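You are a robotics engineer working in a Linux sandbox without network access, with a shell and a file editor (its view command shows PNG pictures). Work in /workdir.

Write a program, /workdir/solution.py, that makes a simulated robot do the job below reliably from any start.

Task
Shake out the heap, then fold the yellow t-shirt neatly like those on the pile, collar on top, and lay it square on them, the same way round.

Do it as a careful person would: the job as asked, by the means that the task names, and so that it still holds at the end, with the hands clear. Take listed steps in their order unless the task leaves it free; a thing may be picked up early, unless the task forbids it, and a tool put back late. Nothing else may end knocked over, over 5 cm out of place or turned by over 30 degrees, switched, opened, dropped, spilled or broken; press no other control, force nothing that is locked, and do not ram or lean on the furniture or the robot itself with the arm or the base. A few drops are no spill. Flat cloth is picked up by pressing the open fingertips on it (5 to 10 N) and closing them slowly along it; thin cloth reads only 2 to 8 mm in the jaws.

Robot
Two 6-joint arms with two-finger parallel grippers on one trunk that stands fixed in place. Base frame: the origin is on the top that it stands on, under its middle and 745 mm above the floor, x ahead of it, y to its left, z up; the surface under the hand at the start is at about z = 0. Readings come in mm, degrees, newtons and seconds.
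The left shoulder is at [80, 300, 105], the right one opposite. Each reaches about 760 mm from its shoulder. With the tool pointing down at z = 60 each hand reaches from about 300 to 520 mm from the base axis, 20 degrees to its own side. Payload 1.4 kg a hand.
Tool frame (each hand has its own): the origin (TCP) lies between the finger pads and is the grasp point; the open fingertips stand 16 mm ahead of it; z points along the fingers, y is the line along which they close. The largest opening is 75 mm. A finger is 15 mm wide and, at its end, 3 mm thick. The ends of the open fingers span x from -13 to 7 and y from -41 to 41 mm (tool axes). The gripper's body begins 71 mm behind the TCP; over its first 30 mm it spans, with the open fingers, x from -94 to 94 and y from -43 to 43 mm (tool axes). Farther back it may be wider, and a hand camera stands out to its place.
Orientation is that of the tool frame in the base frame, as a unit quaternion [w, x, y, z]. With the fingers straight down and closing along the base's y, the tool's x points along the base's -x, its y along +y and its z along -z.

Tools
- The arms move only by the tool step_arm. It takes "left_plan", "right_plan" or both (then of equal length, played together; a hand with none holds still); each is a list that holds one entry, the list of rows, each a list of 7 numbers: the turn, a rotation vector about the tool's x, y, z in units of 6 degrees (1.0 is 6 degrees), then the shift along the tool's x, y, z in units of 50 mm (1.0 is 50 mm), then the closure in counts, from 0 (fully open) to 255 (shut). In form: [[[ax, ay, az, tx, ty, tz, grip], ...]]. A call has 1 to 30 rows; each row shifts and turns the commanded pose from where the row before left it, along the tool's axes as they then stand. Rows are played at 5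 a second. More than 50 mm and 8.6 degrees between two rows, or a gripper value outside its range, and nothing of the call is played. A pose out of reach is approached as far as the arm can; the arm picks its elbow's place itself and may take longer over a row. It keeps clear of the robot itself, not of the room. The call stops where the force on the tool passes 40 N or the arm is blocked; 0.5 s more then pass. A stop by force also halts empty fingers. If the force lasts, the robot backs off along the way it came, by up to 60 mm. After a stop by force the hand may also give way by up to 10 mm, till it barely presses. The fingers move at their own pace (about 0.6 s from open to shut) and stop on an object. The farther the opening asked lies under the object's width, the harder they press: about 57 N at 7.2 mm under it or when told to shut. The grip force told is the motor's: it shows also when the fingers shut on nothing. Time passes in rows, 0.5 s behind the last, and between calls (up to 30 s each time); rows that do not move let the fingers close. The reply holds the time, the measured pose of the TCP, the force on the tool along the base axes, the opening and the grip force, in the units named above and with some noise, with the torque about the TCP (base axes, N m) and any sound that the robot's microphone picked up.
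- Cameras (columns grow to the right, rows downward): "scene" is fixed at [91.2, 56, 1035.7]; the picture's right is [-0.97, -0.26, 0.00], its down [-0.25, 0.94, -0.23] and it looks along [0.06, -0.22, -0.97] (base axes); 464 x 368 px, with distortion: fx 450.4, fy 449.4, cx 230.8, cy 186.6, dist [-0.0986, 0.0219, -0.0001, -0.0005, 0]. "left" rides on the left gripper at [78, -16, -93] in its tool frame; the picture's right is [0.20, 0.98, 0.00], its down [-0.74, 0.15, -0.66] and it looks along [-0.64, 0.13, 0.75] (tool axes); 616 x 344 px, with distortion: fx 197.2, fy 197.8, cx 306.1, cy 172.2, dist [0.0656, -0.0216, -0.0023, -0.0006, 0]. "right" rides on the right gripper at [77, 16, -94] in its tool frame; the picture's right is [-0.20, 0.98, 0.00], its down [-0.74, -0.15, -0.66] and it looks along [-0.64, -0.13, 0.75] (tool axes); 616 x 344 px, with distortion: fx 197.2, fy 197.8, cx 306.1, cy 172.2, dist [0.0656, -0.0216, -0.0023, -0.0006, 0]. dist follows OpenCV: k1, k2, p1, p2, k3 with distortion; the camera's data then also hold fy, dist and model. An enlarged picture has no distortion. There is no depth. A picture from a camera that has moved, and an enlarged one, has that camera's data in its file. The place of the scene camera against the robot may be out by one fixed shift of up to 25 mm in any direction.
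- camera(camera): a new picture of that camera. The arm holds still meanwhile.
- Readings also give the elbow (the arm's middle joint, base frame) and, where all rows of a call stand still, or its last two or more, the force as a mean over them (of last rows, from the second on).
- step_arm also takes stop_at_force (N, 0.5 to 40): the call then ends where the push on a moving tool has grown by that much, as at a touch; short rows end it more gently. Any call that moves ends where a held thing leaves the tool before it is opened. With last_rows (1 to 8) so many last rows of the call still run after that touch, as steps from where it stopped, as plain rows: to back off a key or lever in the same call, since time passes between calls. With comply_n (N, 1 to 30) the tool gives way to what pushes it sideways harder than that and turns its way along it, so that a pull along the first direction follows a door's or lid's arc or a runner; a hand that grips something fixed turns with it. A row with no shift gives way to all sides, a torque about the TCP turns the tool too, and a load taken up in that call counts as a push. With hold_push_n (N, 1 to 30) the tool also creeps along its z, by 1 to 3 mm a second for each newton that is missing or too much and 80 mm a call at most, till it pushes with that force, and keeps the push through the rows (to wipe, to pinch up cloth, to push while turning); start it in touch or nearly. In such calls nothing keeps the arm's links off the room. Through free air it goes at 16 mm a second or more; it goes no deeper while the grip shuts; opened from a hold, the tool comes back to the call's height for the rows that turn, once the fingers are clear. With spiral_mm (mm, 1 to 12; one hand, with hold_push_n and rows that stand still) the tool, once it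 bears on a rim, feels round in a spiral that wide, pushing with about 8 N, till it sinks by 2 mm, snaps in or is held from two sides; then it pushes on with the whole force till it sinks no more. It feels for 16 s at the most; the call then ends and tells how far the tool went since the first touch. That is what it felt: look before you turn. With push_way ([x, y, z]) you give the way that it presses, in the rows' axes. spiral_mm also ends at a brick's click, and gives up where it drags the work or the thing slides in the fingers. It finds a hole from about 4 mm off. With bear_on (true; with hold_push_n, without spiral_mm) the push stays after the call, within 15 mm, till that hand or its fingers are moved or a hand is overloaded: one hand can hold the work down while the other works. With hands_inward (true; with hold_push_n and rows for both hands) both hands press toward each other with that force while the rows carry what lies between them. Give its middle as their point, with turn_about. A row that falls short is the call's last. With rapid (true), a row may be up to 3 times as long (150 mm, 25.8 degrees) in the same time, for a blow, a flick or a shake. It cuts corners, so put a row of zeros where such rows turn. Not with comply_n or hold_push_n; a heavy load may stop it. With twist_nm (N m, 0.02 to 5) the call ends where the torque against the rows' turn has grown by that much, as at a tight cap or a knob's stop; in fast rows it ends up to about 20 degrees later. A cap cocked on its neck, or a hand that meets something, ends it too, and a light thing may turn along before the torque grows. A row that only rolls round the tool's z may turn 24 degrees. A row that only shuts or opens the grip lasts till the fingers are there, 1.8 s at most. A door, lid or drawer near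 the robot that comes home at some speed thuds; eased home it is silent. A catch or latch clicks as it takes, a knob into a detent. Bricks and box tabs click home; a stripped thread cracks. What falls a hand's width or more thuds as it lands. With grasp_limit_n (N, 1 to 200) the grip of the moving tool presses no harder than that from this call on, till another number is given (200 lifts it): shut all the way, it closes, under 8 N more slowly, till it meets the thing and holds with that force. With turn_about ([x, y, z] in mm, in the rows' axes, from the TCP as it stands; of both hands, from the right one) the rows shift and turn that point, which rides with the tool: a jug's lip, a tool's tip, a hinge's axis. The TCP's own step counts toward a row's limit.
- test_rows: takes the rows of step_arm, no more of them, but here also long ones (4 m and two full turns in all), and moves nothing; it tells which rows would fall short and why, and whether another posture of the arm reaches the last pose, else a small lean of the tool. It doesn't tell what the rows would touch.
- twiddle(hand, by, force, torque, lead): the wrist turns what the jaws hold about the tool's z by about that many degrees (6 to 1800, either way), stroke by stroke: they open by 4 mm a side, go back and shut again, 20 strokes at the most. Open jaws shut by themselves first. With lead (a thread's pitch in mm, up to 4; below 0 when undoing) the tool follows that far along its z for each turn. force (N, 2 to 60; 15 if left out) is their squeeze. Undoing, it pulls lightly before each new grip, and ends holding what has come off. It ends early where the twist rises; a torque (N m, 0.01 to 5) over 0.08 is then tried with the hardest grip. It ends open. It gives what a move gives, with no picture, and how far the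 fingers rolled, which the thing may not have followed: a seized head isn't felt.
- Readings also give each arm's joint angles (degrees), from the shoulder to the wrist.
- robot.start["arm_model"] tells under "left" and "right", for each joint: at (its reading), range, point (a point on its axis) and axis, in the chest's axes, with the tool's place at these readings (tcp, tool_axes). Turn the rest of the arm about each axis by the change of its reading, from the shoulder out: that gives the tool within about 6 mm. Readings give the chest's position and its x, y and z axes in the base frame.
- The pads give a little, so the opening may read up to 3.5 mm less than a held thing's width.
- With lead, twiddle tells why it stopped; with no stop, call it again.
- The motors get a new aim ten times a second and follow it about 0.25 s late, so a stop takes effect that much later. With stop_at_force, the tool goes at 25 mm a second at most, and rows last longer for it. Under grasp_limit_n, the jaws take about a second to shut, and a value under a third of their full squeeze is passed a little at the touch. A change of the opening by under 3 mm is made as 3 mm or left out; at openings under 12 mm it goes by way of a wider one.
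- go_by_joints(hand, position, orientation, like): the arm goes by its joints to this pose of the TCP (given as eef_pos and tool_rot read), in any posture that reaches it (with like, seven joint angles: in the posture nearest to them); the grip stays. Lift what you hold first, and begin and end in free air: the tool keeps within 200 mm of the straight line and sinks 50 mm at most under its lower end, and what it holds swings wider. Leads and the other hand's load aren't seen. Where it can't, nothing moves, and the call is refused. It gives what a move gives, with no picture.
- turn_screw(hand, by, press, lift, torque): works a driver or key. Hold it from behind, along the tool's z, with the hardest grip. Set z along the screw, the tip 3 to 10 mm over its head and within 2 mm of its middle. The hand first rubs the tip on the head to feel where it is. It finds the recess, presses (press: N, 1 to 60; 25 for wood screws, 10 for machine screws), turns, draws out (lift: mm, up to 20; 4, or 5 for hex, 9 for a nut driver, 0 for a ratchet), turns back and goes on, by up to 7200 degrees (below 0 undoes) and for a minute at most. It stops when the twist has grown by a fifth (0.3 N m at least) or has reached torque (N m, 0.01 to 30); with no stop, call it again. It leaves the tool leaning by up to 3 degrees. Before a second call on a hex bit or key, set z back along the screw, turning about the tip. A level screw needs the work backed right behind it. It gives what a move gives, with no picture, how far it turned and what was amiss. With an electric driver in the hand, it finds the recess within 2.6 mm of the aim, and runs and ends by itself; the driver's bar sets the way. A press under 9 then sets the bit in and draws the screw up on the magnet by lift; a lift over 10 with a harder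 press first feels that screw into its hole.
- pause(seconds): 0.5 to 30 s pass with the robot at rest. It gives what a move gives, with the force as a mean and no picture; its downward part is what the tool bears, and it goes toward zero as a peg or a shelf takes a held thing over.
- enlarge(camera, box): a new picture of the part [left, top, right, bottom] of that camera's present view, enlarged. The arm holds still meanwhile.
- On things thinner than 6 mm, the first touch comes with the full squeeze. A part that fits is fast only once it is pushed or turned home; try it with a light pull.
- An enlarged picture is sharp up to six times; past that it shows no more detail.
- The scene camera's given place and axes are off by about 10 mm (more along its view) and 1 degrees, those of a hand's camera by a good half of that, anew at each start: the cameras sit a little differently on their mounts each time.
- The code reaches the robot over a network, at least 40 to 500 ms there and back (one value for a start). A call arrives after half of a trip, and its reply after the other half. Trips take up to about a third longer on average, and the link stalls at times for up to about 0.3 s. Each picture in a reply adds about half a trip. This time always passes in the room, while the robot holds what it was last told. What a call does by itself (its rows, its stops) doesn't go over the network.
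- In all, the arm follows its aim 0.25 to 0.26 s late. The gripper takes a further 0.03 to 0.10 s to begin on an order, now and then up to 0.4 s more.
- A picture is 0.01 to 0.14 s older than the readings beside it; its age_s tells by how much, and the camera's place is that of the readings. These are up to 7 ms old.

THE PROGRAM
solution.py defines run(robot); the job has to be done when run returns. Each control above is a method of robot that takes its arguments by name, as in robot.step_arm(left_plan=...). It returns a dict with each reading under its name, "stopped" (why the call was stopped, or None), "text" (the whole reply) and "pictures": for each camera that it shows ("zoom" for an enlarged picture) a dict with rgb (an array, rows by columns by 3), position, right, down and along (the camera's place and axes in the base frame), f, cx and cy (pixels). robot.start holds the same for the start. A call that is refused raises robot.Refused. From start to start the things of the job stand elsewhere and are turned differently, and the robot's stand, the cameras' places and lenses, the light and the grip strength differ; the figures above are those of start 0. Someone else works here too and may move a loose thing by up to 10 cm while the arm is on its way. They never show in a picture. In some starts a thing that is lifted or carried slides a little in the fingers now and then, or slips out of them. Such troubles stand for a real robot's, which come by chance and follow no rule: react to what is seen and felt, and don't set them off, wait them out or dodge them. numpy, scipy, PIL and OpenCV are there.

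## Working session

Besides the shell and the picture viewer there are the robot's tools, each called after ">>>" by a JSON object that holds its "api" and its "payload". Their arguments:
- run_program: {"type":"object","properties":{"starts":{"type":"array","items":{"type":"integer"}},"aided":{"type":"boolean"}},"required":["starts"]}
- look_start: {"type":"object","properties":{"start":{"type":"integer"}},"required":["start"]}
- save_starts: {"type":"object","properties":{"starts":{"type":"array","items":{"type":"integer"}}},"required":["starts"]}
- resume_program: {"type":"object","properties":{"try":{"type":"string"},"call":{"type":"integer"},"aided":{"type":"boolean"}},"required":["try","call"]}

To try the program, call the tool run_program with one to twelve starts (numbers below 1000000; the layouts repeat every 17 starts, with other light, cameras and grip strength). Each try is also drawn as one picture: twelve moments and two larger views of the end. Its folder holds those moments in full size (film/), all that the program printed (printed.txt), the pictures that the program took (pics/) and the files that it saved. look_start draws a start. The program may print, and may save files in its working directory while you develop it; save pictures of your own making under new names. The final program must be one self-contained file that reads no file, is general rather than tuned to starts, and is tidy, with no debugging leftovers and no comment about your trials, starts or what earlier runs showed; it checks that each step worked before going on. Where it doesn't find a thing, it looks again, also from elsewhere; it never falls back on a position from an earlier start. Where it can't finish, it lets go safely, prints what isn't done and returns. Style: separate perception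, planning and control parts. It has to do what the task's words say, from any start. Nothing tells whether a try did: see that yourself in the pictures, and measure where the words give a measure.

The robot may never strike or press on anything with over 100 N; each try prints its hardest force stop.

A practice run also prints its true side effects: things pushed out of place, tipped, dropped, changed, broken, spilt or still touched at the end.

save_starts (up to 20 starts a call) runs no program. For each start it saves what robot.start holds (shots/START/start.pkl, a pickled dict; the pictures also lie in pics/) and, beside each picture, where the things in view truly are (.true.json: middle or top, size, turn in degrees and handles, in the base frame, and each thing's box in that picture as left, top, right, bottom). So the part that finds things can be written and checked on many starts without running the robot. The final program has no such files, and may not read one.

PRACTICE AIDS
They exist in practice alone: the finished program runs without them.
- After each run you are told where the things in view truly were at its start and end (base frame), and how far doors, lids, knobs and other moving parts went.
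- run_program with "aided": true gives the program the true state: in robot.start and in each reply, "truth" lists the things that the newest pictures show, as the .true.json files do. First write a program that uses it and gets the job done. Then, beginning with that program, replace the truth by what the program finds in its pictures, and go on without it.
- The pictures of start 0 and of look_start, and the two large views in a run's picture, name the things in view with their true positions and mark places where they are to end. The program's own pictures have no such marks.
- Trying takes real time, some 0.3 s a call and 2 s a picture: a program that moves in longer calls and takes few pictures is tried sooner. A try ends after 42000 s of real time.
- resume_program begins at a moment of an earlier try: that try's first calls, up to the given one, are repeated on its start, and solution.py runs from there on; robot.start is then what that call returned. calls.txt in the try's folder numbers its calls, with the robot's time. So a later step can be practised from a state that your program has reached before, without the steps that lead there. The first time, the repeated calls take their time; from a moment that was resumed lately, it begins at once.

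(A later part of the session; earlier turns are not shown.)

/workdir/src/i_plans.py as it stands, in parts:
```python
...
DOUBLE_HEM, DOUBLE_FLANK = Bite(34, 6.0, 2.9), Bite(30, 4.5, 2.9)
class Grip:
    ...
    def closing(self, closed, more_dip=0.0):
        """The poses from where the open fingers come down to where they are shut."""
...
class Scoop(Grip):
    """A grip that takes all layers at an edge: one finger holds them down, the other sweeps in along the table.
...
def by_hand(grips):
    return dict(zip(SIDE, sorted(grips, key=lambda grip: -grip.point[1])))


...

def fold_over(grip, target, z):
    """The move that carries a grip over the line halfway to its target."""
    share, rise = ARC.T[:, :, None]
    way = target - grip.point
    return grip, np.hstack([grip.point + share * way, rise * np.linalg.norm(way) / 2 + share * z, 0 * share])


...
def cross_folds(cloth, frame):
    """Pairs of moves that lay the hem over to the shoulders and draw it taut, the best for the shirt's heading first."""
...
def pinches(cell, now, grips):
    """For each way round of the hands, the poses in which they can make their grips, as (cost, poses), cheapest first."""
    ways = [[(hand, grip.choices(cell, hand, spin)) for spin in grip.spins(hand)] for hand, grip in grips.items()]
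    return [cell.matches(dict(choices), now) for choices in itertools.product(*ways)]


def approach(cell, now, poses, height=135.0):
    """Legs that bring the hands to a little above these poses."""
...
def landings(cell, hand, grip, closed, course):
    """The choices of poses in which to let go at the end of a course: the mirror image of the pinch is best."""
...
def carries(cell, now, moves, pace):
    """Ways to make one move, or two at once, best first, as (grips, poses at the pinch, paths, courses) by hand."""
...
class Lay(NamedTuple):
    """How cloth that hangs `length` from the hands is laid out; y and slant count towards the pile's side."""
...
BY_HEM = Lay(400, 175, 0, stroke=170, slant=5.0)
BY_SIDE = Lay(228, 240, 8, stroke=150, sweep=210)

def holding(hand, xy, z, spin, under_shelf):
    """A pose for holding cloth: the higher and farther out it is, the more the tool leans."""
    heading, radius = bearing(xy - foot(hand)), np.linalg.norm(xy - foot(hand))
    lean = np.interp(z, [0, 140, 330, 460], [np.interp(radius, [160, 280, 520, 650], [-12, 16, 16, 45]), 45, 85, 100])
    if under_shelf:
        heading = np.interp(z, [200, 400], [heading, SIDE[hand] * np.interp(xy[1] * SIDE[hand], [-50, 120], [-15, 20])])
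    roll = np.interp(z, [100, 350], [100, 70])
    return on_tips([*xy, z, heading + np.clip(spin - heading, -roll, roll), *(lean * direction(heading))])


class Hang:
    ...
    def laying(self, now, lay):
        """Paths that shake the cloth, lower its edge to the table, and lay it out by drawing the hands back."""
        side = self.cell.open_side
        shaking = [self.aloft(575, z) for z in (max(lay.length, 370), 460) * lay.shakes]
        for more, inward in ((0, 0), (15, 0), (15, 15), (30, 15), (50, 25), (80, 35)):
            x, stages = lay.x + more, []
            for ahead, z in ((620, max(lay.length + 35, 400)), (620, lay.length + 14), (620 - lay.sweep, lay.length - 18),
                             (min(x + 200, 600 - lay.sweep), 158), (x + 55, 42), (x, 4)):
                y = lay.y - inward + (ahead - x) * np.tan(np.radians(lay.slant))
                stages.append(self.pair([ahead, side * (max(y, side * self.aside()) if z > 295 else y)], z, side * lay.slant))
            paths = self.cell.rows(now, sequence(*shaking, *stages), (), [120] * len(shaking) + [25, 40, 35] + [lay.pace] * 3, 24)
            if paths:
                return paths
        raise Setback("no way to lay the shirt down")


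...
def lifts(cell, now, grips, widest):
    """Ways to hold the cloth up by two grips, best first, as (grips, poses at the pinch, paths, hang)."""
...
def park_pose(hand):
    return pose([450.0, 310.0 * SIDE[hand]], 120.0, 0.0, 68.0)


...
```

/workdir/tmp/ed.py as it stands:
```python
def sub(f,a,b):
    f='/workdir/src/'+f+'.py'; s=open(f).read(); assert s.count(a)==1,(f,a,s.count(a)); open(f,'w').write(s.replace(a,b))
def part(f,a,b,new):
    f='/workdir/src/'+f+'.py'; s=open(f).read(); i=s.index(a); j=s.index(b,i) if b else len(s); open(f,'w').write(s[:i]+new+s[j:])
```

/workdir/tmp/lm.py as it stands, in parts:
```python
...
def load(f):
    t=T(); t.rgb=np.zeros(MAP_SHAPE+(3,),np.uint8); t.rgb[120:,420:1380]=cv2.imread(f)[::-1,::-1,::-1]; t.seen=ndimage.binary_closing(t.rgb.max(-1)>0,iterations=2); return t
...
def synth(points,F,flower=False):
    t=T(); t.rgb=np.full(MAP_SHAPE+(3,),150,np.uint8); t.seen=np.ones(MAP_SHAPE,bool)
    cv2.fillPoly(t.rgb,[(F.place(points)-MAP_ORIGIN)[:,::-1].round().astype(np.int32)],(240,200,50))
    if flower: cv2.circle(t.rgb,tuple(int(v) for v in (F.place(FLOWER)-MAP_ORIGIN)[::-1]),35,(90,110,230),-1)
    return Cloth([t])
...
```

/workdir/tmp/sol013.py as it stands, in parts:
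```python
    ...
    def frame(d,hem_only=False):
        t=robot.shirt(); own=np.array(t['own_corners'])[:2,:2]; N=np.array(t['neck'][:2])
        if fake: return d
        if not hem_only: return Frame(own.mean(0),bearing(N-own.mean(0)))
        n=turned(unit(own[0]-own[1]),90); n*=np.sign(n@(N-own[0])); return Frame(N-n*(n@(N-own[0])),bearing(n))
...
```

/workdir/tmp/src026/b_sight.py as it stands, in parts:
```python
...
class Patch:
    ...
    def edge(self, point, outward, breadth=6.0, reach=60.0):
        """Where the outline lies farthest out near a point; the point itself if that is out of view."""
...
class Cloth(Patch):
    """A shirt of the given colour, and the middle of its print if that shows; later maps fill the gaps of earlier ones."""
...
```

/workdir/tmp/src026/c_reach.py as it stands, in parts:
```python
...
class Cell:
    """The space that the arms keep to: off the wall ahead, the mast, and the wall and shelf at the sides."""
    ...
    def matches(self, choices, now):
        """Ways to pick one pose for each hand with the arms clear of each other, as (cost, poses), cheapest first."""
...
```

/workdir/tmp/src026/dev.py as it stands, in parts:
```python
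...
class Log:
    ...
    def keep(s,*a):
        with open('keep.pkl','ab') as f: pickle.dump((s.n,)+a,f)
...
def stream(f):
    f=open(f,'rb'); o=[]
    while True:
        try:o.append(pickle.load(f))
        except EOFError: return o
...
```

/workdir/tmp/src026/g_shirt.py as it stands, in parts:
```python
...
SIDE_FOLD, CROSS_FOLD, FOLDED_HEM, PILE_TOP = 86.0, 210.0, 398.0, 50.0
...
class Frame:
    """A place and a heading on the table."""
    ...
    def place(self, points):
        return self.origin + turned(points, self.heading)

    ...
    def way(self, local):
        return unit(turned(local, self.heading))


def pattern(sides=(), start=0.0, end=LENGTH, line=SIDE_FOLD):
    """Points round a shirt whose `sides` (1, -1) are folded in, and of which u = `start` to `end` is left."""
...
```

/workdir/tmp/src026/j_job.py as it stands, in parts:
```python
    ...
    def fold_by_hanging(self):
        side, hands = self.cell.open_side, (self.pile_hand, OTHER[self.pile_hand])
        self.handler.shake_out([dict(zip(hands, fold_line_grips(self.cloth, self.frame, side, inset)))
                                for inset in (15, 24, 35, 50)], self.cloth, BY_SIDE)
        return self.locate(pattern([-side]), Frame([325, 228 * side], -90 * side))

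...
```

```bash
cd /workdir/tmp; cat > x.py <<'E'
from ed import *
sub('i_plans','''def fold_over(grip, target, z):''','''def fold_edge_grips(cloth, frame, side, slack):
    """Grips at both ends of a side's fold; the hands may turn by `slack`."""
    outward = frame.way([0, side])
    return by_hand(Scoop(cloth.edge(frame.place([u, side * SIDE_FOLD]), outward, 5.0, 30.0), outward, DOUBLE_FLANK, (-slack, slack))
                   for u in (18, 385))


def fold_over(grip, target, z):''')
sub('i_plans','BY_SIDE = Lay(228, 240, 8, stroke=150, sweep=210)','BY_FOLD_LINE = Lay(228, 250, 8, stroke=150, sweep=175)\nBY_FOLD = Lay(200, 275, 10, stroke=170, sweep=170)')
sub('j_job','BY_SIDE)','BY_FOLD_LINE)')
sub('i_plans','roll = np.interp(z, [100, 350], [100, 70])','roll = np.interp(z, [100, 350], [100, 70 if under_shelf else 103])')
sub('i_plans','(min(x + 200, 600 - lay.sweep), 158)','(min(x + 200, 770 - lay.sweep - 0.85 * lay.length), 158)')
E
python x.py; cat > j1.py <<'E'
from lm import *
from i_plans import *
import sys
rng=np.random.default_rng(1); now={h:park_pose(h) for h in SIDE}
C=Cell(); C.open_side=1
if sys.argv[1]=='h2':
  for x in (260,275,290,305,320,335,350):
    o=[]
    for k in range(4):
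        F=Frame(np.array([x,8+rng.normal(0,8)]),-90+rng.normal(0,2.5),[210,0]); c=synth(pattern((1,-1)),F); r=[]
        for m in cross_folds(c,F):
            w=next(carries(C,now,m,45.),None); r.append(f'{C.last_cost:.0f}' if w else '-')
        o.append('/'.join(r))
    print(x,o,flush=True)
else:
  for x in (275,300,320,340):
    for k in range(3):
        F=Frame(np.array([x,8+rng.normal(0,8)]),-90+rng.normal(0,2.5),[210,0]); c=synth(pattern([-1]),F)
        g=fold_edge_grips(c,F,-1,18); w=next(lifts(C,now,g,0),None)
        if not w: print(x,'none'); continue
        _,closed,paths,hang=w; top={h:p[-1] for h,p in paths.items()}
        P=hang.laying(top,BY_FOLD); print(x,closed,'\n   ',top,'\n   ',{h:p[-1] for h,p in P.items()},flush=True)
E
(python j1.py h2 > o1.txt 2>&1 & python j1.py re > o2.txt 2>&1; wait); cat o1.txt o2.txt
```

```text
260 ['10/-', '9/15', '10/-', '10/-']
275 ['9/-', '9/-', '8/-', '9/-']
290 ['7/14', '7/14', '7/14', '7/-']
305 ['7/14', '7/14', '7/14', '7/15']
320 ['6/12', '6/14', '7/14', '7/14']
335 ['6/12', '6/13', '6/12', '6/13']
350 ['6/12', '6/12', '6/12', '7/12']
275 {'left': array([208.2, 197.2,  16.5, -87.9,  10.1,  12.4]), 'right': array([ 222.7, -174.3,   16.4,  101.1,    4.9,   29.5])} 
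    {'left': array([549.2, 268.3, 452.7, -90. ,  99.2,  -6.4]), 'right': array([ 550. , -105.1,  454.2,   52.1,   91.3,  -48.6])} 
    {'left': array([273.2, 199.5,  20.2, -90. ,   6.6,  -3.1]), 'right': array([ 272.7, -179.9,   20.1,   99. ,   20.1,    4.6])}
275 {'left': array([226.1, 207.1,  16.1, -93.3,  10.3,  -4.6]), 'right': array([ 205.6, -153.6,   16.4,   86.7,    8.9,  -28.6])} 
    {'left': array([549.2, 268.6, 452.7, -90. ,  99.2,  -6.4]), 'right': array([ 550. , -105.1,  454.2,   52.1,   91.3,  -48.6])} 
    {'left': array([273.2, 199.7,  20.2, -90. ,   6.5,  -3.1]), 'right': array([ 272.7, -180.1,   20.2,   90. ,   20.1,    4.6])}
275 {'left': array([211.2, 202.7,  16.5, -88.9,  10.3,  12.2]), 'right': array([ 220.7, -170.6,   15.9,  100.1,    4. ,   37.3])} 
    {'left': array([549.2, 268.1, 452.7, -90.1,  99.2,  -6.5]), 'right': array([ 550. , -105.1,  454.2,   52.1,   91.3,  -48.6])} 
    {'left': array([273.2, 199.4,  20.2, -90.1,   6.6,  -3.1]), 'right': array([ 272.7, -179.8,   20.1,   98.9,   20.1,    4.6])}
300 {'left': array([235.1, 193.1,  16.1, -88.5,  10.4,   4.3]), 'right': array([ 243.9, -179.8,   16.4,   82.5,   14.1,   26.4])} 
    {'left': array([549.2, 268.2, 452.7, -90.1,  99.2,  -6.5]), 'right': array([ 550. , -105.1,  454.2,   52.1,   91.3,  -48.6])} 
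    {'left': array([273.2, 199.4,  20.2, -90.1,   6.6,  -3.1]), 'right': array([ 272.7, -179.8,   20.3,   80.9,   20.1,   10.6])}
300 {'left': array([237.9, 203. ,  16.1, -89.3,  10.6,  -3.9]), 'right': array([ 242.3, -172.6,   16.4,   90.7,   10.1,   28.1])} 
    {'left': array([549.2, 268.1, 452.7, -89.9,  99.2,  -6.5]), 'right': array([ 550. , -105.1,  454.2,   52.1,   91.3,  -48.6])} 
    {'left': array([273.2, 199.4,  20.2, -89.9,   6.6,  -3.1]), 'right': array([ 272.7, -179.8,   20.2,   90.1,   20.1,    4.6])}
300 {'left': array([235.8, 200.3,  16.1, -88.6,  10.6,  -3.7]), 'right': array([ 243.2, -174.8,   16.4,   82.4,   14.1,   26.4])} 
    {'left': array([549.2, 268.1, 452.7, -89.9,  99.2,  -6.5]), 'right': array([ 550. , -105.1,  454.2,   52.1,   91.3,  -48.6])} 
    {'left': array([273.2, 199.4,  20.2, -89.9,   6.6,  -3.1]), 'right': array([ 272.7, -179.8,   20.3,   81.1,   20.1,   10.6])}
320 {'left': array([261.1, 195.4,  16.1, -90.4,  10.5,  -4.1]), 'right': array([ 259.3, -165.2,   16.4,   89.6,   10.3,  -28.1])} 
    {'left': array([549.2, 268. , 452.7, -90.1,  99.2,  -6.5]), 'right': array([ 550. , -105.1,  454.2,   52.1,   91.3,  -48.6])} 
    {'left': array([273.2, 199.4,  20.2, -90.1,   6.6,  -3.1]), 'right': array([ 272.7, -179.8,   20.2,   89.9,   20.1,    4.6])}
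320 {'left': array([255. , 195.3,  16.1, -88.5,  10.6,  -3.7]), 'right': array([ 265.9, -164.9,   16.4,   82.5,    6.8,  -29.1])} 
    {'left': array([549.2, 268.2, 452.7, -90. ,  99.2,  -6.5]), 'right': array([ 550. , -105.1,  454.2,   52.1,   91.3,  -48.6])} 
    {'left': array([273.2, 199.4,  20.2, -90. ,   6.6,  -3.1]), 'right': array([ 272.7, -179.8,   20.3,   81. ,   20.1,   10.6])}
320 {'left': array([262.6, 202.3,  16.1, -90.7,  10.4,  -4.1]), 'right': array([ 258.3, -158.4,   16.4,   89.3,   10.1,  -28.1])} 
    {'left': array([549.2, 268.1, 452.7, -90. ,  99.2,  -6.5]), 'right': array([ 550. , -105.1,  454.2,   52.1,   91.3,  -48.6])} 
    {'left': array([273.2, 199.4,  20.2, -90. ,   6.6,  -3.1]), 'right': array([ 272.7, -179.8,   20.2,   90. ,   20.1,    4.6])}
340 {'left': array([282.1, 195.3,  16.1, -90.6,  10.5,  -4.1]), 'right': array([ 278.3, -165.3,   16.4,   89.4,   10.2,  -28.1])} 
    {'left': array([549.2, 268.1, 452.7, -90. ,  99.2,  -6.5]), 'right': array([ 550. , -105.1,  454.2,   52.1,   91.3,  -48.6])} 
    {'left': array([273.2, 199.4,  20.2, -90. ,   6.6,  -3.1]), 'right': array([ 272.7, -179.8,   20.2,   90. ,   20.1,    4.6])}
340 {'left': array([282.1, 202.3,  16.1, -90.7,  10.5,  -4.1]), 'right': array([ 278.3, -158.4,   16.4,   89.3,   10.2,  -28.1])} 
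    {'left': array([549.2, 268.1, 452.7, -90.1,  99.2,  -6.5]), 'right': array([ 550. , -105.1,  454.2,   52.1,   91.3,  -48.6])} 
    {'left': array([273.2, 199.4,  20.2, -90.1,   6.6,  -3.1]), 'right': array([ 272.7, -179.8,   20.2,   89.9,   20.1,    4.6])}
340 {'left': array([271.7, 208.8,  16.1, -87.5,  10.7,  -3.5]), 'right': array([ 287.8, -151.8,   16.4,   92.5,   11.7,  -27.5])} 
    {'left': array([549.2, 268.4, 452.7, -90. ,  99.2,  -6.4]), 'right': array([ 550. , -105.1,  454.2,   52.1,   91.3,  -48.6])} 
    {'left': array([273.2, 199.5,  20.2, -90. ,   6.5,  -3.1]), 'right': array([ 272.7, -180. ,   20.2,   90. ,   20.1,    4.6])}
```

```bash
cd /workdir; grep -n "located side " -A40 runs/026_start10/log.txt | cut -c1-260 | head -70; grep -n "STOP" runs/026_start{8,10}/log.txt | grep -v "stop_at_force" | cut -c1-400
```

```text
270:# located side [263.9 227. ] -86.8 0.99 73628.0
271-# Setback the hands cannot get to the cloth
272-# Traceback (most recent call last):
273-  File "/workdir/src/j_job.py", line 235, in run
274-    part()
275-    ~~~~^^
276-  File "/workdir/src/j_job.py", line 210, in do
277-    self.shake_and_fold()
278-    ~~~~~~~~~~~~~~~~~~~^^
279-  File "/workdir/src/j_job.py", line 205, in shake_and_fold
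280-    self.insist(self.fold_across)
281-    ~~~~~~~~~~~^^^^^^^^^^^^^^^^^^
282-  File "/workdir/src/j_job.py", line 47, in insist
283-    return step(*arguments)
284-  File "/workdir/src/j_job.py", line 130, in fold_across
285-    self.handler.carry(cross_folds(self.cloth, self.frame), self.cloth, 45.0)
286-    ~~~~~~~~~~~~~~~~~~^^^^^^^^^^^^^^^^^^^^^^^^^^^^^^^^^^^^^^^^^^^^^^^^^^^^^^^
287-  File "/workdir/src/h_moves.py", line 153, in carry
288-    grips, _, paths, courses = self.take((way for moves in options for way in carries(self.cell, self.arms.now, moves, pace)), cloth)
289-                               ~~~~~~~~~^^^^^^^^^^^^^^^^^^^^^^^^^^^^^^^^^^^^^^^^^^^^^^^^^^^^^^^^^^^^^^^^^^^^^^^^^^^^^^^^^^^^^^^^^^^^^
290-  File "/workdir/src/h_moves.py", line 114, in take
291-    raise NoWay("the hands cannot get to the cloth")
292-a_head.NoWay: the hands cannot get to the cloth
293-
294-237 step_arm real=2108 t=294.7 left_plan=3 right_plan=3 rapid=True | l [454.4, 300.8, 236.7] F=[1, -1, -2] gap=74.7 | r [444.0, -315.4, 125.8] F=[0, 0, 1] gap=74.7
runs/026_start8/log.txt:279:242 step_arm real=2074 t=347.1 left_plan=2 right_plan=2 | l [138.1, 61.5, 19.2] F=[-1, 0, 3] gap=29.7 | r [157.0, -96.1, 18.9] F=[0, -6, 13] gap=29.5 STOP stopped in row 2 (right hand): the force on the tool passed its limit at 46 N (the reading
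runs/026_start8/log.txt:285:246 step_arm real=2127 t=352.5 left_plan=4 right_plan=4 rapid=True | l [151.1, 70.2, 21.4] F=[0, 1, 5] gap=59.8 | r [161.5, -93.8, 21.4] F=[1, -7, 14] gap=59.2 STOP stopped in row 4 (right hand): the force on the tool passed its limit at 44 N (the reading
runs/026_start8/log.txt:288:249 step_arm real=2173 t=356.1 left_plan=2 right_plan=2 | l [142.0, 73.0, 18.6] F=[-1, 4, 12] gap=36.7 | r [152.3, -96.8, 19.5] F=[1, -6, 13] gap=36.4 STOP stopped in row 2 (right hand): the force on the tool passed its limit at 45 N (the reading
runs/026_start10/log.txt:45:42 step_arm real=101 t=66.4 left_plan=4 right_plan=4 | l [158.7, 113.9, 25.5] F=[-3, 2, 19] gap=42.2 | r [227.4, -68.3, 25.5] F=[0, -1, 1] gap=42.2 STOP stopped in row 4 (left hand): the force on the tool passed its limit at 45 N (the readings
```

```bash
cd /workdir/tmp; cat > j2.py <<'E'
from lm import *
from i_plans import *
d='/workdir/runs/026_start10'
M=stream(d+'/maps.pkl'); f=M[-1][0]; print(f); c=Cloth([load(d+'/'+f)]); F=Frame([263.9,227.],-86.8)
K=[k for k in stream(d+'/keep.pkl') if k[1]=='state'][-1]
C=Cell(); C.open_side=1; C.offsets=K[2]; print({h:np.degrees(o) for h,o in C.offsets.items()}); now={h:park_pose(h) for h in SIDE}
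for m in cross_folds(c,F):
    print('opt',[ (x[0].point,x[1][-1]) for x in m])
    for hands in itertools.permutations(SIDE):
        grips,courses=(dict(zip(hands,part)) for part in zip(*m))
        for found in pinches(C,now,grips):
            for cost,closed in found[:21:20]:
                ch={h:landings(C,h,grips[h],closed[h],courses[h]) for h in hands}
                print(' ',hands,round(cost,1),closed,[len(x[0]) for x in ch.values()],len(C.matches(ch,now)))
    for w in carries(C,now,m,45.):
        grips,closed=w[:2]
        try: approach(C,now,{h:g.closing(closed[h])[0] for h,g in grips.items()}); print('ok',closed)
        except NoWay: print('no approach',closed)
E
python j2.py; sed -n 36,50p ../runs/026_start10/log.txt | cut -c1-250;  sed -n 270,296p ../runs/026_start8/log.txt | cut -c1-270
```

```text
map_236_side.png
{'left': array([ 2.6,  1.2,  0.5,  2.8, -2.8, -1.7]), 'right': array([ 1.4,  2.2, -1.9,  0.4, -1.1,  1. ])}
opt [(array([324.5, 187.1]), array([ 353.4, -123.4,   17. ,    0. ])), (array([201.1, 180.5]), array([ 214. , -131.4,   17. ,    0. ]))]
opt [(array([328.4, 200.5]), array([ 352.8, -136.5,   17. ,    0. ])), (array([197.9, 188.5]), array([ 215.8, -139.5,   17. ,    0. ]))]
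34 step_arm real=49 t=55.6 right_plan=2 | r [422.9, -118.4, 45.8] F=[-2, 0, 1] gap=0.0
35 step_arm real=50 t=58.0 right_plan=11 stop_at_force=6 | r [422.6, -117.2, 13.0] F=[-1, -1, -1] gap=0.0 STOP stopped in row 9 (right hand): the force on the tool changed by as much as was asked; the 
36 step_arm real=52 t=60.1 right_plan=7 rapid=True | r [449.6, -310.3, 122.1] F=[-1, 0, -1] gap=0.0
37 camera real=53 t=None camera=scene TRUE own=[[170, 49, 2], [199, -38, 2], [230, -65, 1], [188, 114, 1]] neck=[333, 12, 2] open=0.2 top=73.0
38 enlarge real=54 t=None camera=scene box=[114, 166, 259, 281] TRUE own=[[170, 49, 2], [199, -38, 2], [230, -65, 1], [188, 114, 1]] neck=[333, 12, 2] open=0.2 top=73.0
39 enlarge real=55 t=None camera=scene box=[114, 225, 259, 340] TRUE own=[[170, 49, 2], [199, -38, 2], [230, -65, 1], [188, 114, 1]] neck=[333, 12, 2] open=0.2 top=73.0
40 step_arm real=61 t=64.3 left_plan=12 right_plan=12 rapid=True | l [158.8, 113.6, 75.2] F=[0, 0, 0] gap=42.2 | r [231.6, -70.9, 78.1] F=[-3, -2, 1] gap=42.2
41 camera real=63 t=None camera=scene TRUE own=[[170, 49, 2], [199, -38, 2], [230, -65, 1], [188, 114, 1]] neck=[333, 12, 2] open=0.2 top=73.0
# take {'left': array([ 152. ,  108.8,   16.9, -103.1,   -4.5,  -19.5]), 'right': array([232.6, -72.9,  16.7, -18.2, -26.6,   8.7])} {'left': array([549.4, 219.6, 454.2, -79.3,  98.1, -22.1]), 'right': array([549.6,  33.6, 455.6, -41.4, 103.1, -32.8]
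42 step_arm real=101 t=66.4 left_plan=4 right_plan=4 | l [158.7, 113.9, 25.5] F=[-3, 2, 19] gap=42.2 | r [227.4, -68.3, 25.5] F=[0, -1, 1] gap=42.2 STOP stopped in row 4 (left hand): the force on the tool passed its limit at 45 N (the readings
43 step_arm real=121 t=67.2 left_plan=1 right_plan=1 | l [158.5, 113.5, 26.1] F=[-1, 2, 16] gap=42.2 | r [227.3, -68.3, 24.5] F=[3, 0, 4] gap=42.2
44 step_arm real=137 t=68.0 left_plan=1 right_plan=1 | l [158.3, 113.2, 26.4] F=[-2, 2, 15] gap=42.2 | r [226.9, -67.6, 24.0] F=[0, -2, 5] gap=42.2
45 step_arm real=158 t=68.8 right_plan=1 | r [226.1, -67.7, 23.6] F=[1, -2, 6] gap=42.2
46 step_arm real=334 t=74.8 left_plan=2 right_plan=2 | l [161.7, 111.5, 26.6] F=[-1, 1, 11] gap=25.9 | r [225.3, -66.6, 23.6] F=[1, 1, 6] gap=26.3
47 step_arm real=515 t=81.3 left_plan=4 right_plan=4 | l [162.3, 109.6, 26.9] F=[2, -1, 9] gap=1.9 | r [225.0, -66.3, 23.7] F=[2, 1, 4] gap=1.9
235 camera real=1984 t=None camera=right TRUE own=[[150, -31, 10], [149, 2, 16], [491, -11, 17], [473, 31, 20]] neck=[564, 5, 2] open=0.48 top=65.0
236 step_arm real=1986 t=337.6 right_plan=6 rapid=True | r [448.6, -308.1, 123.6] F=[0, -1, 0] gap=0.0
# located side [143.3 -10.1] 2.2 0.97 73394.0
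237 step_arm real=1989 t=341.3 left_plan=12 right_plan=12 rapid=True | l [138.4, 57.9, 87.7] F=[-2, 1, -2] gap=47.7 | r [164.4, -94.3, 75.4] F=[0, 0, 1] gap=47.2
238 camera real=1989 t=None camera=scene TRUE own=[[150, -31, 10], [149, 2, 16], [491, -11, 17], [473, 31, 20]] neck=[564, 5, 2] open=0.48 top=65.0
# take {'left': array([ 169.3,   61.9,   16.6, -105.8,    6.1,  -22.5]), 'right': array([179.3, -87. ,  15.8, 110.2,  -1.2,  37.9])} {'left': array([505.5,  80.8,  33.7, -69.8,   9.7, -26.3]), 'right': array([508.1, -74.5,  33.2,  74.2,   9.8,  34.6])}
239 step_arm real=2003 t=343.7 left_plan=4 right_plan=4 rapid=True | l [138.6, 61.5, 23.9] F=[0, -1, 1] gap=47.7 | r [164.8, -94.2, 18.6] F=[2, -9, 21] gap=47.2
240 step_arm real=2026 t=344.7 left_plan=1 right_plan=1 | l [138.0, 61.2, 21.2] F=[0, 0, 2] gap=47.7 | r [165.2, -93.9, 19.3] F=[0, -6, 15] gap=47.2
241 step_arm real=2047 t=345.7 left_plan=1 | l [138.8, 61.3, 19.4] F=[1, 1, 9] gap=47.7
242 step_arm real=2074 t=347.1 left_plan=2 right_plan=2 | l [138.1, 61.5, 19.2] F=[-1, 0, 3] gap=29.7 | r [157.0, -96.1, 18.9] F=[0, -6, 13] gap=29.5 STOP stopped in row 2 (right hand): the force on the tool passed its limit at 46 N (the reading
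# pinched left Scoop 45 lag 0.0 gap 29.7 [-30.1  -5.1   4. ]
# pinched right Scoop 45 lag 0.0 gap 29.5 [-21.3  -8.3   6.1]
243 step_arm real=2093 t=348.0 left_plan=1 right_plan=1 | l [138.3, 61.5, 19.2] F=[0, 0, 2] gap=29.7 | r [157.1, -96.1, 18.9] F=[-1, -7, 13] gap=29.5
244 step_arm real=2112 t=349.2 left_plan=2 right_plan=2 | l [138.8, 61.4, 42.0] F=[0, 0, -2] gap=29.7 | r [157.8, -95.8, 40.7] F=[0, 0, -2] gap=29.3
245 step_arm real=2115 t=350.7 left_plan=1 right_plan=1 rapid=True | l [149.0, 68.2, 80.8] F=[-1, 1, -1] gap=59.8 | r [161.8, -92.2, 76.3] F=[0, 0, -1] gap=59.2
246 step_arm real=2127 t=352.5 left_plan=4 right_plan=4 rapid=True | l [151.1, 70.2, 21.4] F=[0, 1, 5] gap=59.8 | r [161.5, -93.8, 21.4] F=[1, -7, 14] gap=59.2 STOP stopped in row 4 (right hand): the force on the tool passed its limit at 44 N (the reading
247 step_arm real=2138 t=353.5 left_plan=1 | l [150.9, 70.3, 21.1] F=[0, 0, 8] gap=59.8
248 step_arm real=2149 t=354.4 left_plan=1 | l [151.1, 70.0, 21.0] F=[0, 1, 14] gap=59.6
249 step_arm real=2173 t=356.1 left_plan=2 right_plan=2 | l [142.0, 73.0, 18.6] F=[-1, 4, 12] gap=36.7 | r [152.3, -96.8, 19.5] F=[1, -6, 13] gap=36.4 STOP stopped in row 2 (right hand): the force on the tool passed its limit at 45 N (the reading
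# pinched left Scoop 45 lag 0.0 gap 36.7 [-26.    6.6   3.4]
# pinched right Scoop 45 lag 0.0 gap 36.4 [-25.8  -9.    6.7]
250 camera real=2177 t=None camera=left TRUE own=[[129, -30, 10], [126, 8, 15], [473, -6, 17], [452, 35, 20]] neck=[544, 11, 2] open=0.48 top=65.0
251 camera real=2184 t=None camera=right TRUE own=[[129, -30, 10], [126, 8, 15], [473, -6, 17], [452, 35, 20]] neck=[544, 11, 2] open=0.48 top=65.0
252 camera real=2190 t=None camera=scene TRUE own=[[129, -30, 10], [126, 8, 15], [473, -6, 17], [452, 35, 20]] neck=[544, 11, 2] open=0.48 top=65.0
253 step_arm real=2218 t=359.1 left_plan=3 right_plan=3 | l [150.2, 69.8, 22.7] F=[7, 0, 5] gap=66.2 | r [162.2, -93.0, 24.9] F=[8, -4, 8] gap=65.7
# opened 20 [36.7, 36.4]
254 camera real=2221 t=None camera=left TRUE own=[[130, -28, 10], [129, 11, 18], [473, -6, 17], [452, 35, 20]] neck=[544, 11, 2] open=0.48 top=65.0
```

```bash
cd /workdir/tmp; python fin.py 026 3,4,6,7,9,14,0,5 0.82; python i1.py 026 sidehang,side,half 2>&1 | cut -c1-200 | head -50
```

```text
026  0 side     h(12,-35) i(1,129) B(346,164) A(329,43) N(416,9) | w 146/-83 154/-85 164/-86 203/-84 179/-89
026  0 side     h(20,-34) i(7,26) B(342,-41) A(332,28) N(422,11) | w 79/-82 87/-88 89/-89 88/-86 86/-90
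026  0 half     h(377,-65) i(419,34) B(357,-37) A(340,34) N(430,11) | w 0/0 0/0 85/-96 88/-91 89/-90
026  2 side     h(6,-13) i(2,149) B(320,240) A(320,54) N(414,13) | w 160/-88 160/-87 162/-88 240/-86 194/-88
026  2 side     h(6,-5) i(11,31) B(318,-53) A(321,23) N(414,22) | w 87/-80 83/-84 71/-89 82/-85 95/-84
026  2 half     h(399,-17) i(404,46) B(312,-47) A(326,29) N(417,15) | w 0/0 0/0 64/-84 88/-87 93/-90
026  5 side     h(31,-3) i(15,145) B(346,238) A(341,43) N(427,-3) | w 156/-84 158/-88 159/-86 238/-87 180/-95
026  5 side     h(35,-3) i(26,23) B(338,-57) A(346,36) N(429,1) | w 75/-86 89/-89 89/-87 88/-86 85/-92
026  5 half     h(400,-19) i(370,23) B(348,-62) A(351,33) N(433,-2) | w 0/0 0/0 83/-67 91/-88 85/-92
026  8 side     h(1,-156) i(-2,151) B(346,172) A(342,-229) N(424,12) | w 160/-160 162/-162 165/-162 191/-226 168/-168
026  8 side     h(-2,-28) i(0,148) B(348,152) A(328,35) N(416,0) | w 157/-88 160/-88 162/-86 187/-83 171/-89
026  8 side     h(6,-21) i(6,12) B(347,-14) A(331,28) N(421,-1) | w 83/-86 88/-88 89/-86 85/-83 83/-91
026  8 half     h(3,-19) i(3,15) B(349,-12) A(329,30) N(420,2) | w 87/-88 89/-91 88/-89 85/-83 86/-90
026  8 half     h(394,-21) i(390,40) B(355,-8) A(335,35) N(422,7) | w 0/0 0/0 79/-86 91/-94 92/-90
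026 11 side     h(9,-22) i(7,147) B(347,129) A(341,37) N(420,1) | w 156/-93 159/-82 161/-84 184/-89 184/-97
026 11 side     h(16,-26) i(16,15) B(334,42) A(340,31) N(421,-3) | w 76/-95 90/-85 93/-85 89/-92 84/-101
026 11 half     h(411,-39) i(416,47) B(339,41) A(348,29) N(427,-4) | w 0/0 0/0 86/-93 89/-98 93/-92
026  3 sidehang h(2,-40) i(0,139) B(332,242) A(313,31) N(413,-3) | w 150/-81 157/-86 163/-88 243/-89 183/-90
026  3 side     h(12,-44) i(9,29) B(312,-64) A(304,23) N(418,3) | w 86/-86 89/-91 90/-90 90/-90 84/-89
026  3 half     h(386,-41) i(397,61) B(328,-59) A(311,21) N(425,8) | w 0/0 0/0 89/-93 99/-96 100/-88
026  4 sidehang h(18,-28) i(1,39) B(301,229) A(348,38) N(416,-3) | w 78/-86 119/-73 138/-82 239/-88 158/-93
026  4 side     h(20,-31) i(-2,32) B(276,-50) A(339,51) N(408,14) | w 77/-90 88/-80 86/-87 86/-90 82/-81
026  4 half     h(359,-19) i(378,57) B(285,-46) A(353,55) N(421,13) | w 0/0 0/0 94/-85 102/-91 91/-88
026  6 sidehang h(22,1) i(8,93) B(330,231) A(357,35) N(428,-9) | w 116/-79 136/-78 148/-84 249/-88 161/-90
026  6 side     h(29,-6) i(11,82) B(300,-60) A(354,47) N(425,3) | w 78/-84 86/-82 87/-89 86/-89 84/-86
026  6 half     h(23,-7) i(12,73) B(295,-59) A(349,48) N(421,6) | w 80/-82 87/-85 86/-88 86/-88 84/-84
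026  6 half     h(382,-9) i(416,74) B(306,-67) A(359,34) N(428,-14) | w 0/0 0/0 83/-92 90/-96 92/-103
026  7 sidehang h(28,22) i(22,83) B(325,251) A(362,49) N(428,15) | w 103/-83 140/-76 154/-82 249/-87 158/-89
026  7 side     h(32,10) i(15,80) B(294,-47) A(356,55) N(422,22) | w 82/-93 90/-87 92/-93 90/-95 87/-88
026  7 half     h(381,-7) i(398,113) B(306,-39) A(372,58) N(435,20) | w 0/0 0/0 109/-85 121/-86 122/-93
026  9 sidehang h(11,0) i(31,58) B(314,243) A(347,46) N(417,5) | w 72/-85 143/-80 151/-85 244/-86 169/-91
026  9 side     h(12,-10) i(18,57) B(286,-45) A(334,58) N(407,19) | w 83/-93 87/-90 88/-92 89/-91 86/-86
026  9 half     h(387,6) i(372,85) B(299,-43) A(344,60) N(415,21) | w 0/0 0/0 94/-85 116/-87 88/-90
026 10 sidehang h(11,-3) i(11,157) B(311,207) A(344,54) N(424,6) | w 153/-82 158/-84 159/-85 216/-87 172/-87
026 10 side     h(13,0) i(13,30) B(299,-3) A(348,54) N(425,2) | w 81/-87 87/-85 89/-86 88/-88 85/-89
026 14 sidehang h(14,-8) i(11,83) B(325,237) A(341,52) N(416,2) | w 117/-84 151/-83 157/-86 249/-86 167/-87
026 14 side     h(21,-20) i(15,79) B(308,-63) A(337,51) N(417,6) | w 90/-92 91/-94 90/-91 88/-90 88/-87
026 14 half     h(18,-18) i(18,78) B(307,-63) A(337,50) N(419,5) | w 86/-90 90/-92 90/-91 88/-89 87/-87
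026 14 half     h(360,-22) i(380,92) B(332,-54) A(357,56) N(436,12) | w 0/0 0/0 96/-86 115/-92 111/-84
```

View /workdir/tmp/a.png

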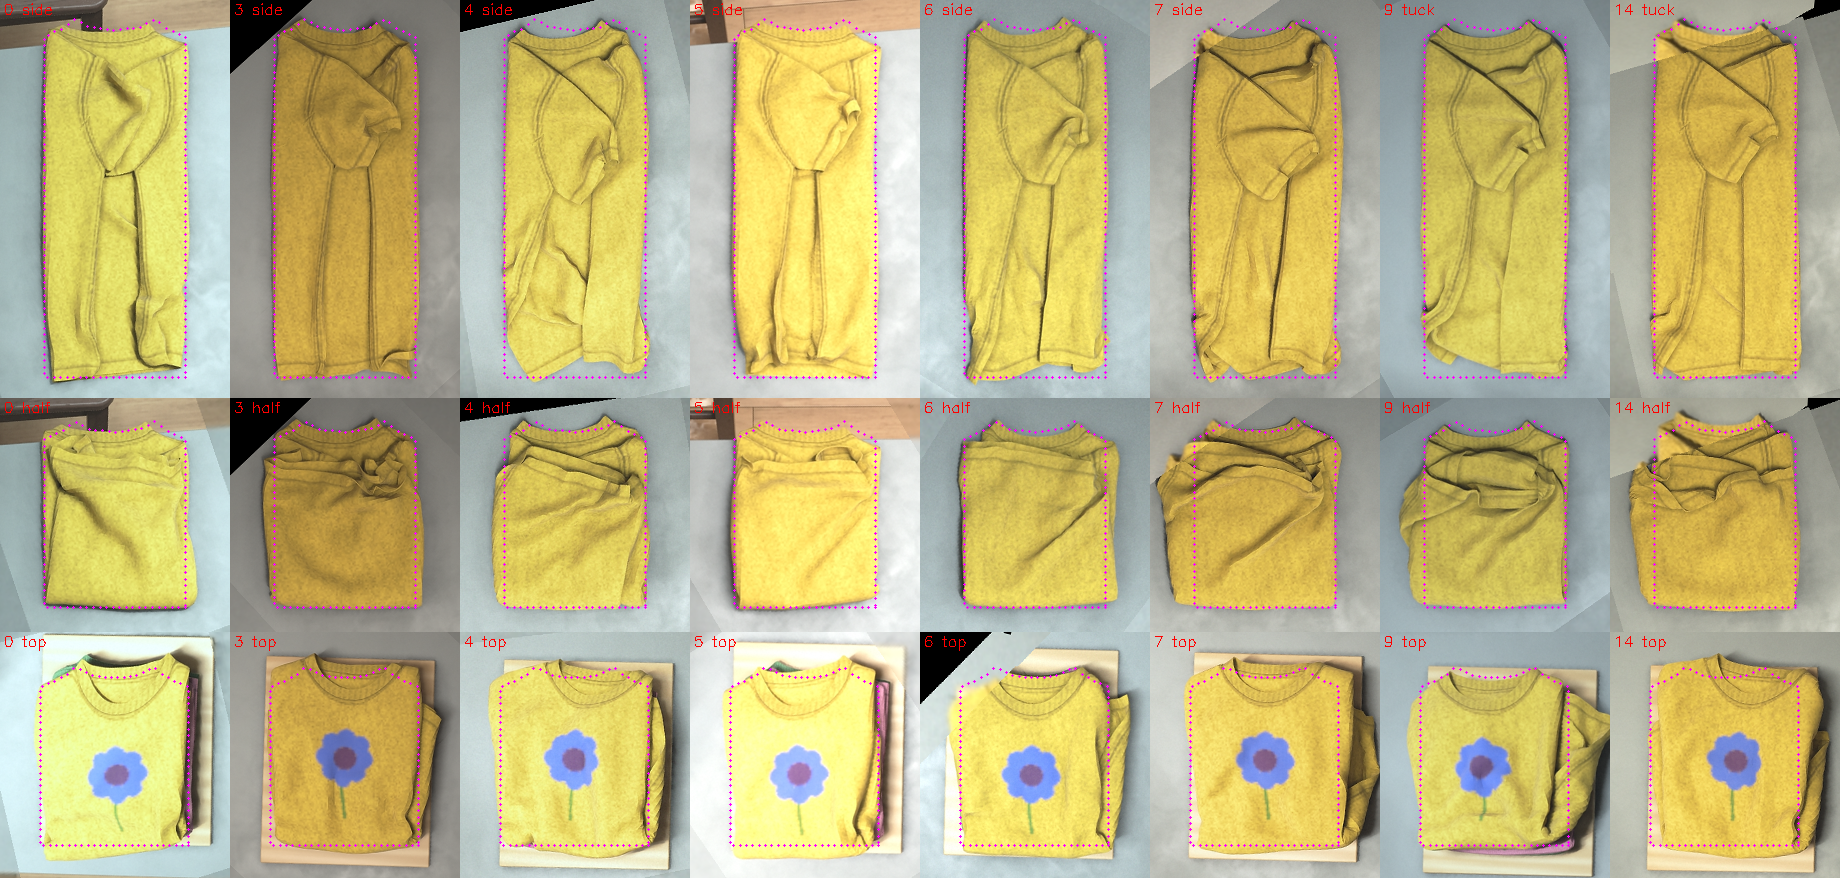

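```bash
cd /workdir/tmp; for s in 0 2 5 8 11 3 4 6 7 9 14; do echo "== $s"; grep -h "^# pile \[\|^# back\|^# goal" ../runs/026_start$s/log.txt | cut -c1-210; done
```

```text
== 0
# pile [ 348.7 -629.7] -165.2 0.97 36102.0 [290.2   0.3] [('t-s', 440.0, -13.0, 52.0), ('pin', 345.0, -627.0, 105.0), ('gre', 335.0, -640.0, 102.0), ('oar', 341.0, -633.0, 103.0)]
# goal [ 365.1 -237.1] -184.0
# pile [ 379.6 -237.6] -177.9 0.99 37160.0 [287.3   1.6] [('t-s', 440.0, -13.0, 52.0), ('pin', 381.0, -236.0, 92.0), ('gre', 371.0, -242.0, 89.0), ('oar', 376.0, -242.0, 91.0)]
# back [ 8.6 14.9] [('t-s', 368.0, -605.0, 89.0), ('pin', 355.0, -598.0, 103.0), ('gre', 345.0, -610.0, 101.0), ('oar', 351.0, -603.0, 102.0)]
== 2
# pile [ 318.  -541.4] 156.2 0.95 35425.0 [288.5   0.7] [('t-s', 452.0, 6.0, 45.0), ('pin', 316.0, -535.0, 67.0), ('gre', 307.0, -540.0, 65.0), ('oar', 310.0, -538.0, 66.0)]
# goal [ 365.1 -229.1] 176.0
# pile [ 366.4 -236.6] 172.1 0.96 34027.0 [289.   -0.4] [('t-s', 452.0, 6.0, 45.0), ('pin', 360.0, -228.0, 83.0), ('gre', 350.0, -226.0, 81.0), ('oar', 355.0, -233.0, 82.0)]
# back [8.8 8.9] [('t-s', 330.0, -520.0, 94.0), ('pin', 311.0, -508.0, 77.0), ('gre', 301.0, -507.0, 75.0), ('oar', 305.0, -512.0, 76.0)]
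== 5
# pile [ 305.9 -490.8] 179.0 0.97 36306.0 [289.2  -0.1] [('t-s', 443.0, -28.0, 43.0), ('pin', 309.0, -489.0, 89.0), ('gre', 299.0, -491.0, 86.0), ('oar', 303.0, -493.0, 88.0)]
# goal [ 365.1 -250.1] 176.0
# pile [ 359.1 -251.2] 176.6 0.99 37855.0 [288.2   1.7] [('t-s', 443.0, -28.0, 43.0), ('pin', 365.0, -252.0, 87.0), ('gre', 355.0, -252.0, 84.0), ('oar', 360.0, -257.0, 85.0)]
# back [-4.6  5. ] [('t-s', 328.0, -472.0, 92.0), ('pin', 309.0, -466.0, 88.0), ('gre', 299.0, -467.0, 85.0), ('oar', 303.0, -471.0, 87.0)]
== 8
# pile [ 378.1 -581. ] -155.0 0.95 35728.0 [290.2  -0.4] [('t-s', 418.0, 8.0, 51.0), ('pin', 380.0, -575.0, 116.0), ('gre', 373.0, -581.0, 113.0), ('oar', 377.0, -582.0, 114.0)]
# goal [ 365.  -219.2] -179.04688967623144
# pile [ 382.5 -222.6] -171.2 0.98 36944.0 [289.8   1. ] [('t-s', 418.0, 8.0, 51.0), ('gre', 366.0, -236.0, 97.0), ('pin', 380.0, -220.0, 99.0), ('oar', 372.0, -230.0, 98.0)]
# back [ 3.3 15.9] [('t-s', 398.0, -541.0, 90.0), ('pin', 383.0, -544.0, 112.0), ('gre', 373.0, -556.0, 110.0), ('oar', 377.0, -556.0, 112.0)]
== 11
# pile [ 336.4 -556.2] 178.5 0.89 34416.0 [288.5  -0.6] [('t-s', 448.0, 12.0, 50.0), ('pin', 346.0, -551.0, 90.0), ('gre', 336.0, -553.0, 87.0), ('oar', 340.0, -555.0, 88.0)]
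# goal [ 365.1 -233.1] 176.0
# pile [ 374.6 -229.8] 176.2 0.99 37147.0 [286.7   1.5] [('t-s', 448.0, 12.0, 50.0), ('pin', 383.0, -227.0, 86.0), ('gre', 373.0, -228.0, 84.0), ('oar', 378.0, -233.0, 85.0)]
# back [2.1 5.8] [('t-s', 356.0, -539.0, 92.0), ('pin', 344.0, -534.0, 88.0), ('gre', 334.0, -536.0, 86.0), ('oar', 338.0, -539.0, 87.0)]
== 3
# pile [ 96.  541.6] -2.7 0.95 35025.0 [294.    0.1] [('t-s', 297.0, -111.0, 52.0), ('pin', 94.0, 536.0, -92.0), ('gre', 104.0, 537.0, -95.0), ('oar', 100.0, 540.0, -93.0)]
# goal [414.9 123.1] -4.0
# pile [405.8 125.4] -2.0 0.99 36409.0 [289.8   1.4] [('t-s', 297.0, -111.0, 52.0), ('pin', 400.0, 127.0, -92.0), ('gre', 408.0, 129.0, -95.0), ('oar', 402.0, 133.0, -93.0)]
# back [ 0.1 17.4] [('t-s', 102.0, 549.0, 82.0), ('pin', 108.0, 551.0, -94.0), ('gre', 116.0, 551.0, -97.0), ('oar', 111.0, 557.0, -95.0)]
== 4
# pile [ 98.5 575.1] -3.5 0.95 35387.0 [293.6   2.7] [('t-s', 282.0, -74.0, 63.0), ('pin', 76.0, 579.0, -92.0), ('gre', 86.0, 580.0, -95.0), ('oar', 81.0, 583.0, -93.0)]
# goal [414.9 153.1] -4.0
# pile [420.3 174.8] -2.2 0.98 36808.0 [290.7   1.5] [('t-s', 282.0, -74.0, 63.0), ('pin', 408.0, 183.0, -91.0), ('gre', 418.0, 186.0, -93.0), ('oar', 412.0, 188.0, -92.0)]
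# back [12.9 -1.6] [('t-s', 81.0, 592.0, 86.0), ('pin', 91.0, 585.0, -95.0), ('gre', 101.0, 584.0, -97.0), ('oar', 96.0, 590.0, -96.0)]
== 6
# pile [168.6 572.1] 33.2 0.98 36955.0 [290.2   0.1] [('t-s', 287.0, -98.0, 55.0), ('pin', 183.0, 564.0, -59.0), ('gre', 188.0, 569.0, -61.0), ('oar', 185.0, 571.0, -60.0)]
# goal [414.7 155.2] 9.233589254761853
# pile [406.  154.1] 13.7 0.99 36764.0 [290.   3.] [('t-s', 287.0, -98.0, 55.0), ('pin', 405.0, 142.0, -79.0), ('gre', 412.0, 157.0, -81.0), ('oar', 406.0, 151.0, -80.0)]
# back [14.2  6.9] [('t-s', 189.0, 567.0, 84.0), ('pin', 206.0, 570.0, -71.0), ('gre', 212.0, 582.0, -73.0), ('oar', 207.0, 578.0, -72.0)]
== 7
# pile [150.1 677.7] 22.5 0.97 36438.0 [289.5   0.4] [('t-s', 307.0, -98.0, 48.0), ('pin', 172.0, 663.0, -69.0), ('gre', 181.0, 672.0, -72.0), ('oar', 175.0, 670.0, -70.0)]
# goal [415.  140.6] -1.5395221402131654
# pile [418. 142.] 5.0 0.97 36341.0 [289.8   1.4] [('t-s', 307.0, -98.0, 48.0), ('pin', 431.0, 131.0, -87.0), ('gre', 442.0, 138.0, -89.0), ('oar', 435.0, 137.0, -88.0)]
# back [17.8 20.5] [('t-s', 194.0, 678.0, 79.0), ('pin', 201.0, 688.0, -81.0), ('gre', 211.0, 699.0, -84.0), ('oar', 204.0, 693.0, -82.0)]
# back [17.1 21. ] [('t-s', 194.0, 678.0, 79.0), ('pin', 200.0, 688.0, -81.0), ('gre', 211.0, 699.0, -84.0), ('oar', 204.0, 693.0, -82.0)]
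# back [16.8 21.3] [('t-s', 194.0, 678.0, 79.0), ('pin', 200.0, 688.0, -81.0), ('gre', 211.0, 699.0, -84.0), ('oar', 204.0, 693.0, -82.0)]
== 9
# pile [ 55.4 589.9] -15.8 0.97 36761.0 [293.3   0. ] [('t-s', 306.0, -87.0, 44.0), ('pin', 55.0, 583.0, -104.0), ('oar', 61.0, 586.0, -106.0)]
# goal [414.9 145.1] -4.0
# pile [419.5 163.1] -2.7 0.98 37174.0 [291.4   1.1] [('t-s', 306.0, -87.0, 44.0), ('pin', 421.0, 165.0, -92.0), ('gre', 431.0, 166.0, -94.0), ('oar', 426.0, 170.0, -93.0)]
# back [ 6.8 21.7] [('t-s', 66.0, 612.0, 86.0), ('pin', 75.0, 602.0, -100.0), ('gre', 85.0, 599.0, -103.0), ('oar', 81.0, 605.0, -102.0)]
# back [ 7.2 21.5] [('t-s', 65.0, 611.0, 86.0), ('pin', 75.0, 601.0, -100.0), ('gre', 85.0, 599.0, -103.0), ('oar', 81.0, 605.0, -102.0)]
# back [ 6.8 20.9] [('t-s', 65.0, 610.0, 86.0), ('pin', 74.0, 601.0, -100.0), ('gre', 85.0, 599.0, -103.0), ('oar', 81.0, 605.0, -102.0)]
== 14
# pile [ 73.6 575.4] 1.9 0.95 35685.0 [288.8   3.8] [('t-s', 291.0, -113.0, 45.0), ('pin', 68.0, 576.0, -90.0), ('gre', 78.0, 579.0, -93.0), ('oar', 73.0, 580.0, -91.0)]
# goal [414.9 128.1] -4.0
# pile [413.  127.2] -4.8 0.97 35741.0 [290.8   1.1] [('t-s', 291.0, -113.0, 45.0), ('pin', 408.0, 126.0, -94.0), ('gre', 413.0, 127.0, -97.0), ('oar', 404.0, 133.0, -96.0)]
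# back [18.9 12.8] [('t-s', 79.0, 578.0, 83.0), ('pin', 89.0, 590.0, -92.0), ('gre', 95.0, 593.0, -94.0), ('oar', 86.0, 597.0, -92.0)]
# back [12.8 11.2] [('t-s', 73.0, 576.0, 83.0), ('pin', 84.0, 589.0, -92.0), ('gre', 89.0, 592.0, -94.0), ('oar', 81.0, 596.0, -92.0)]
```

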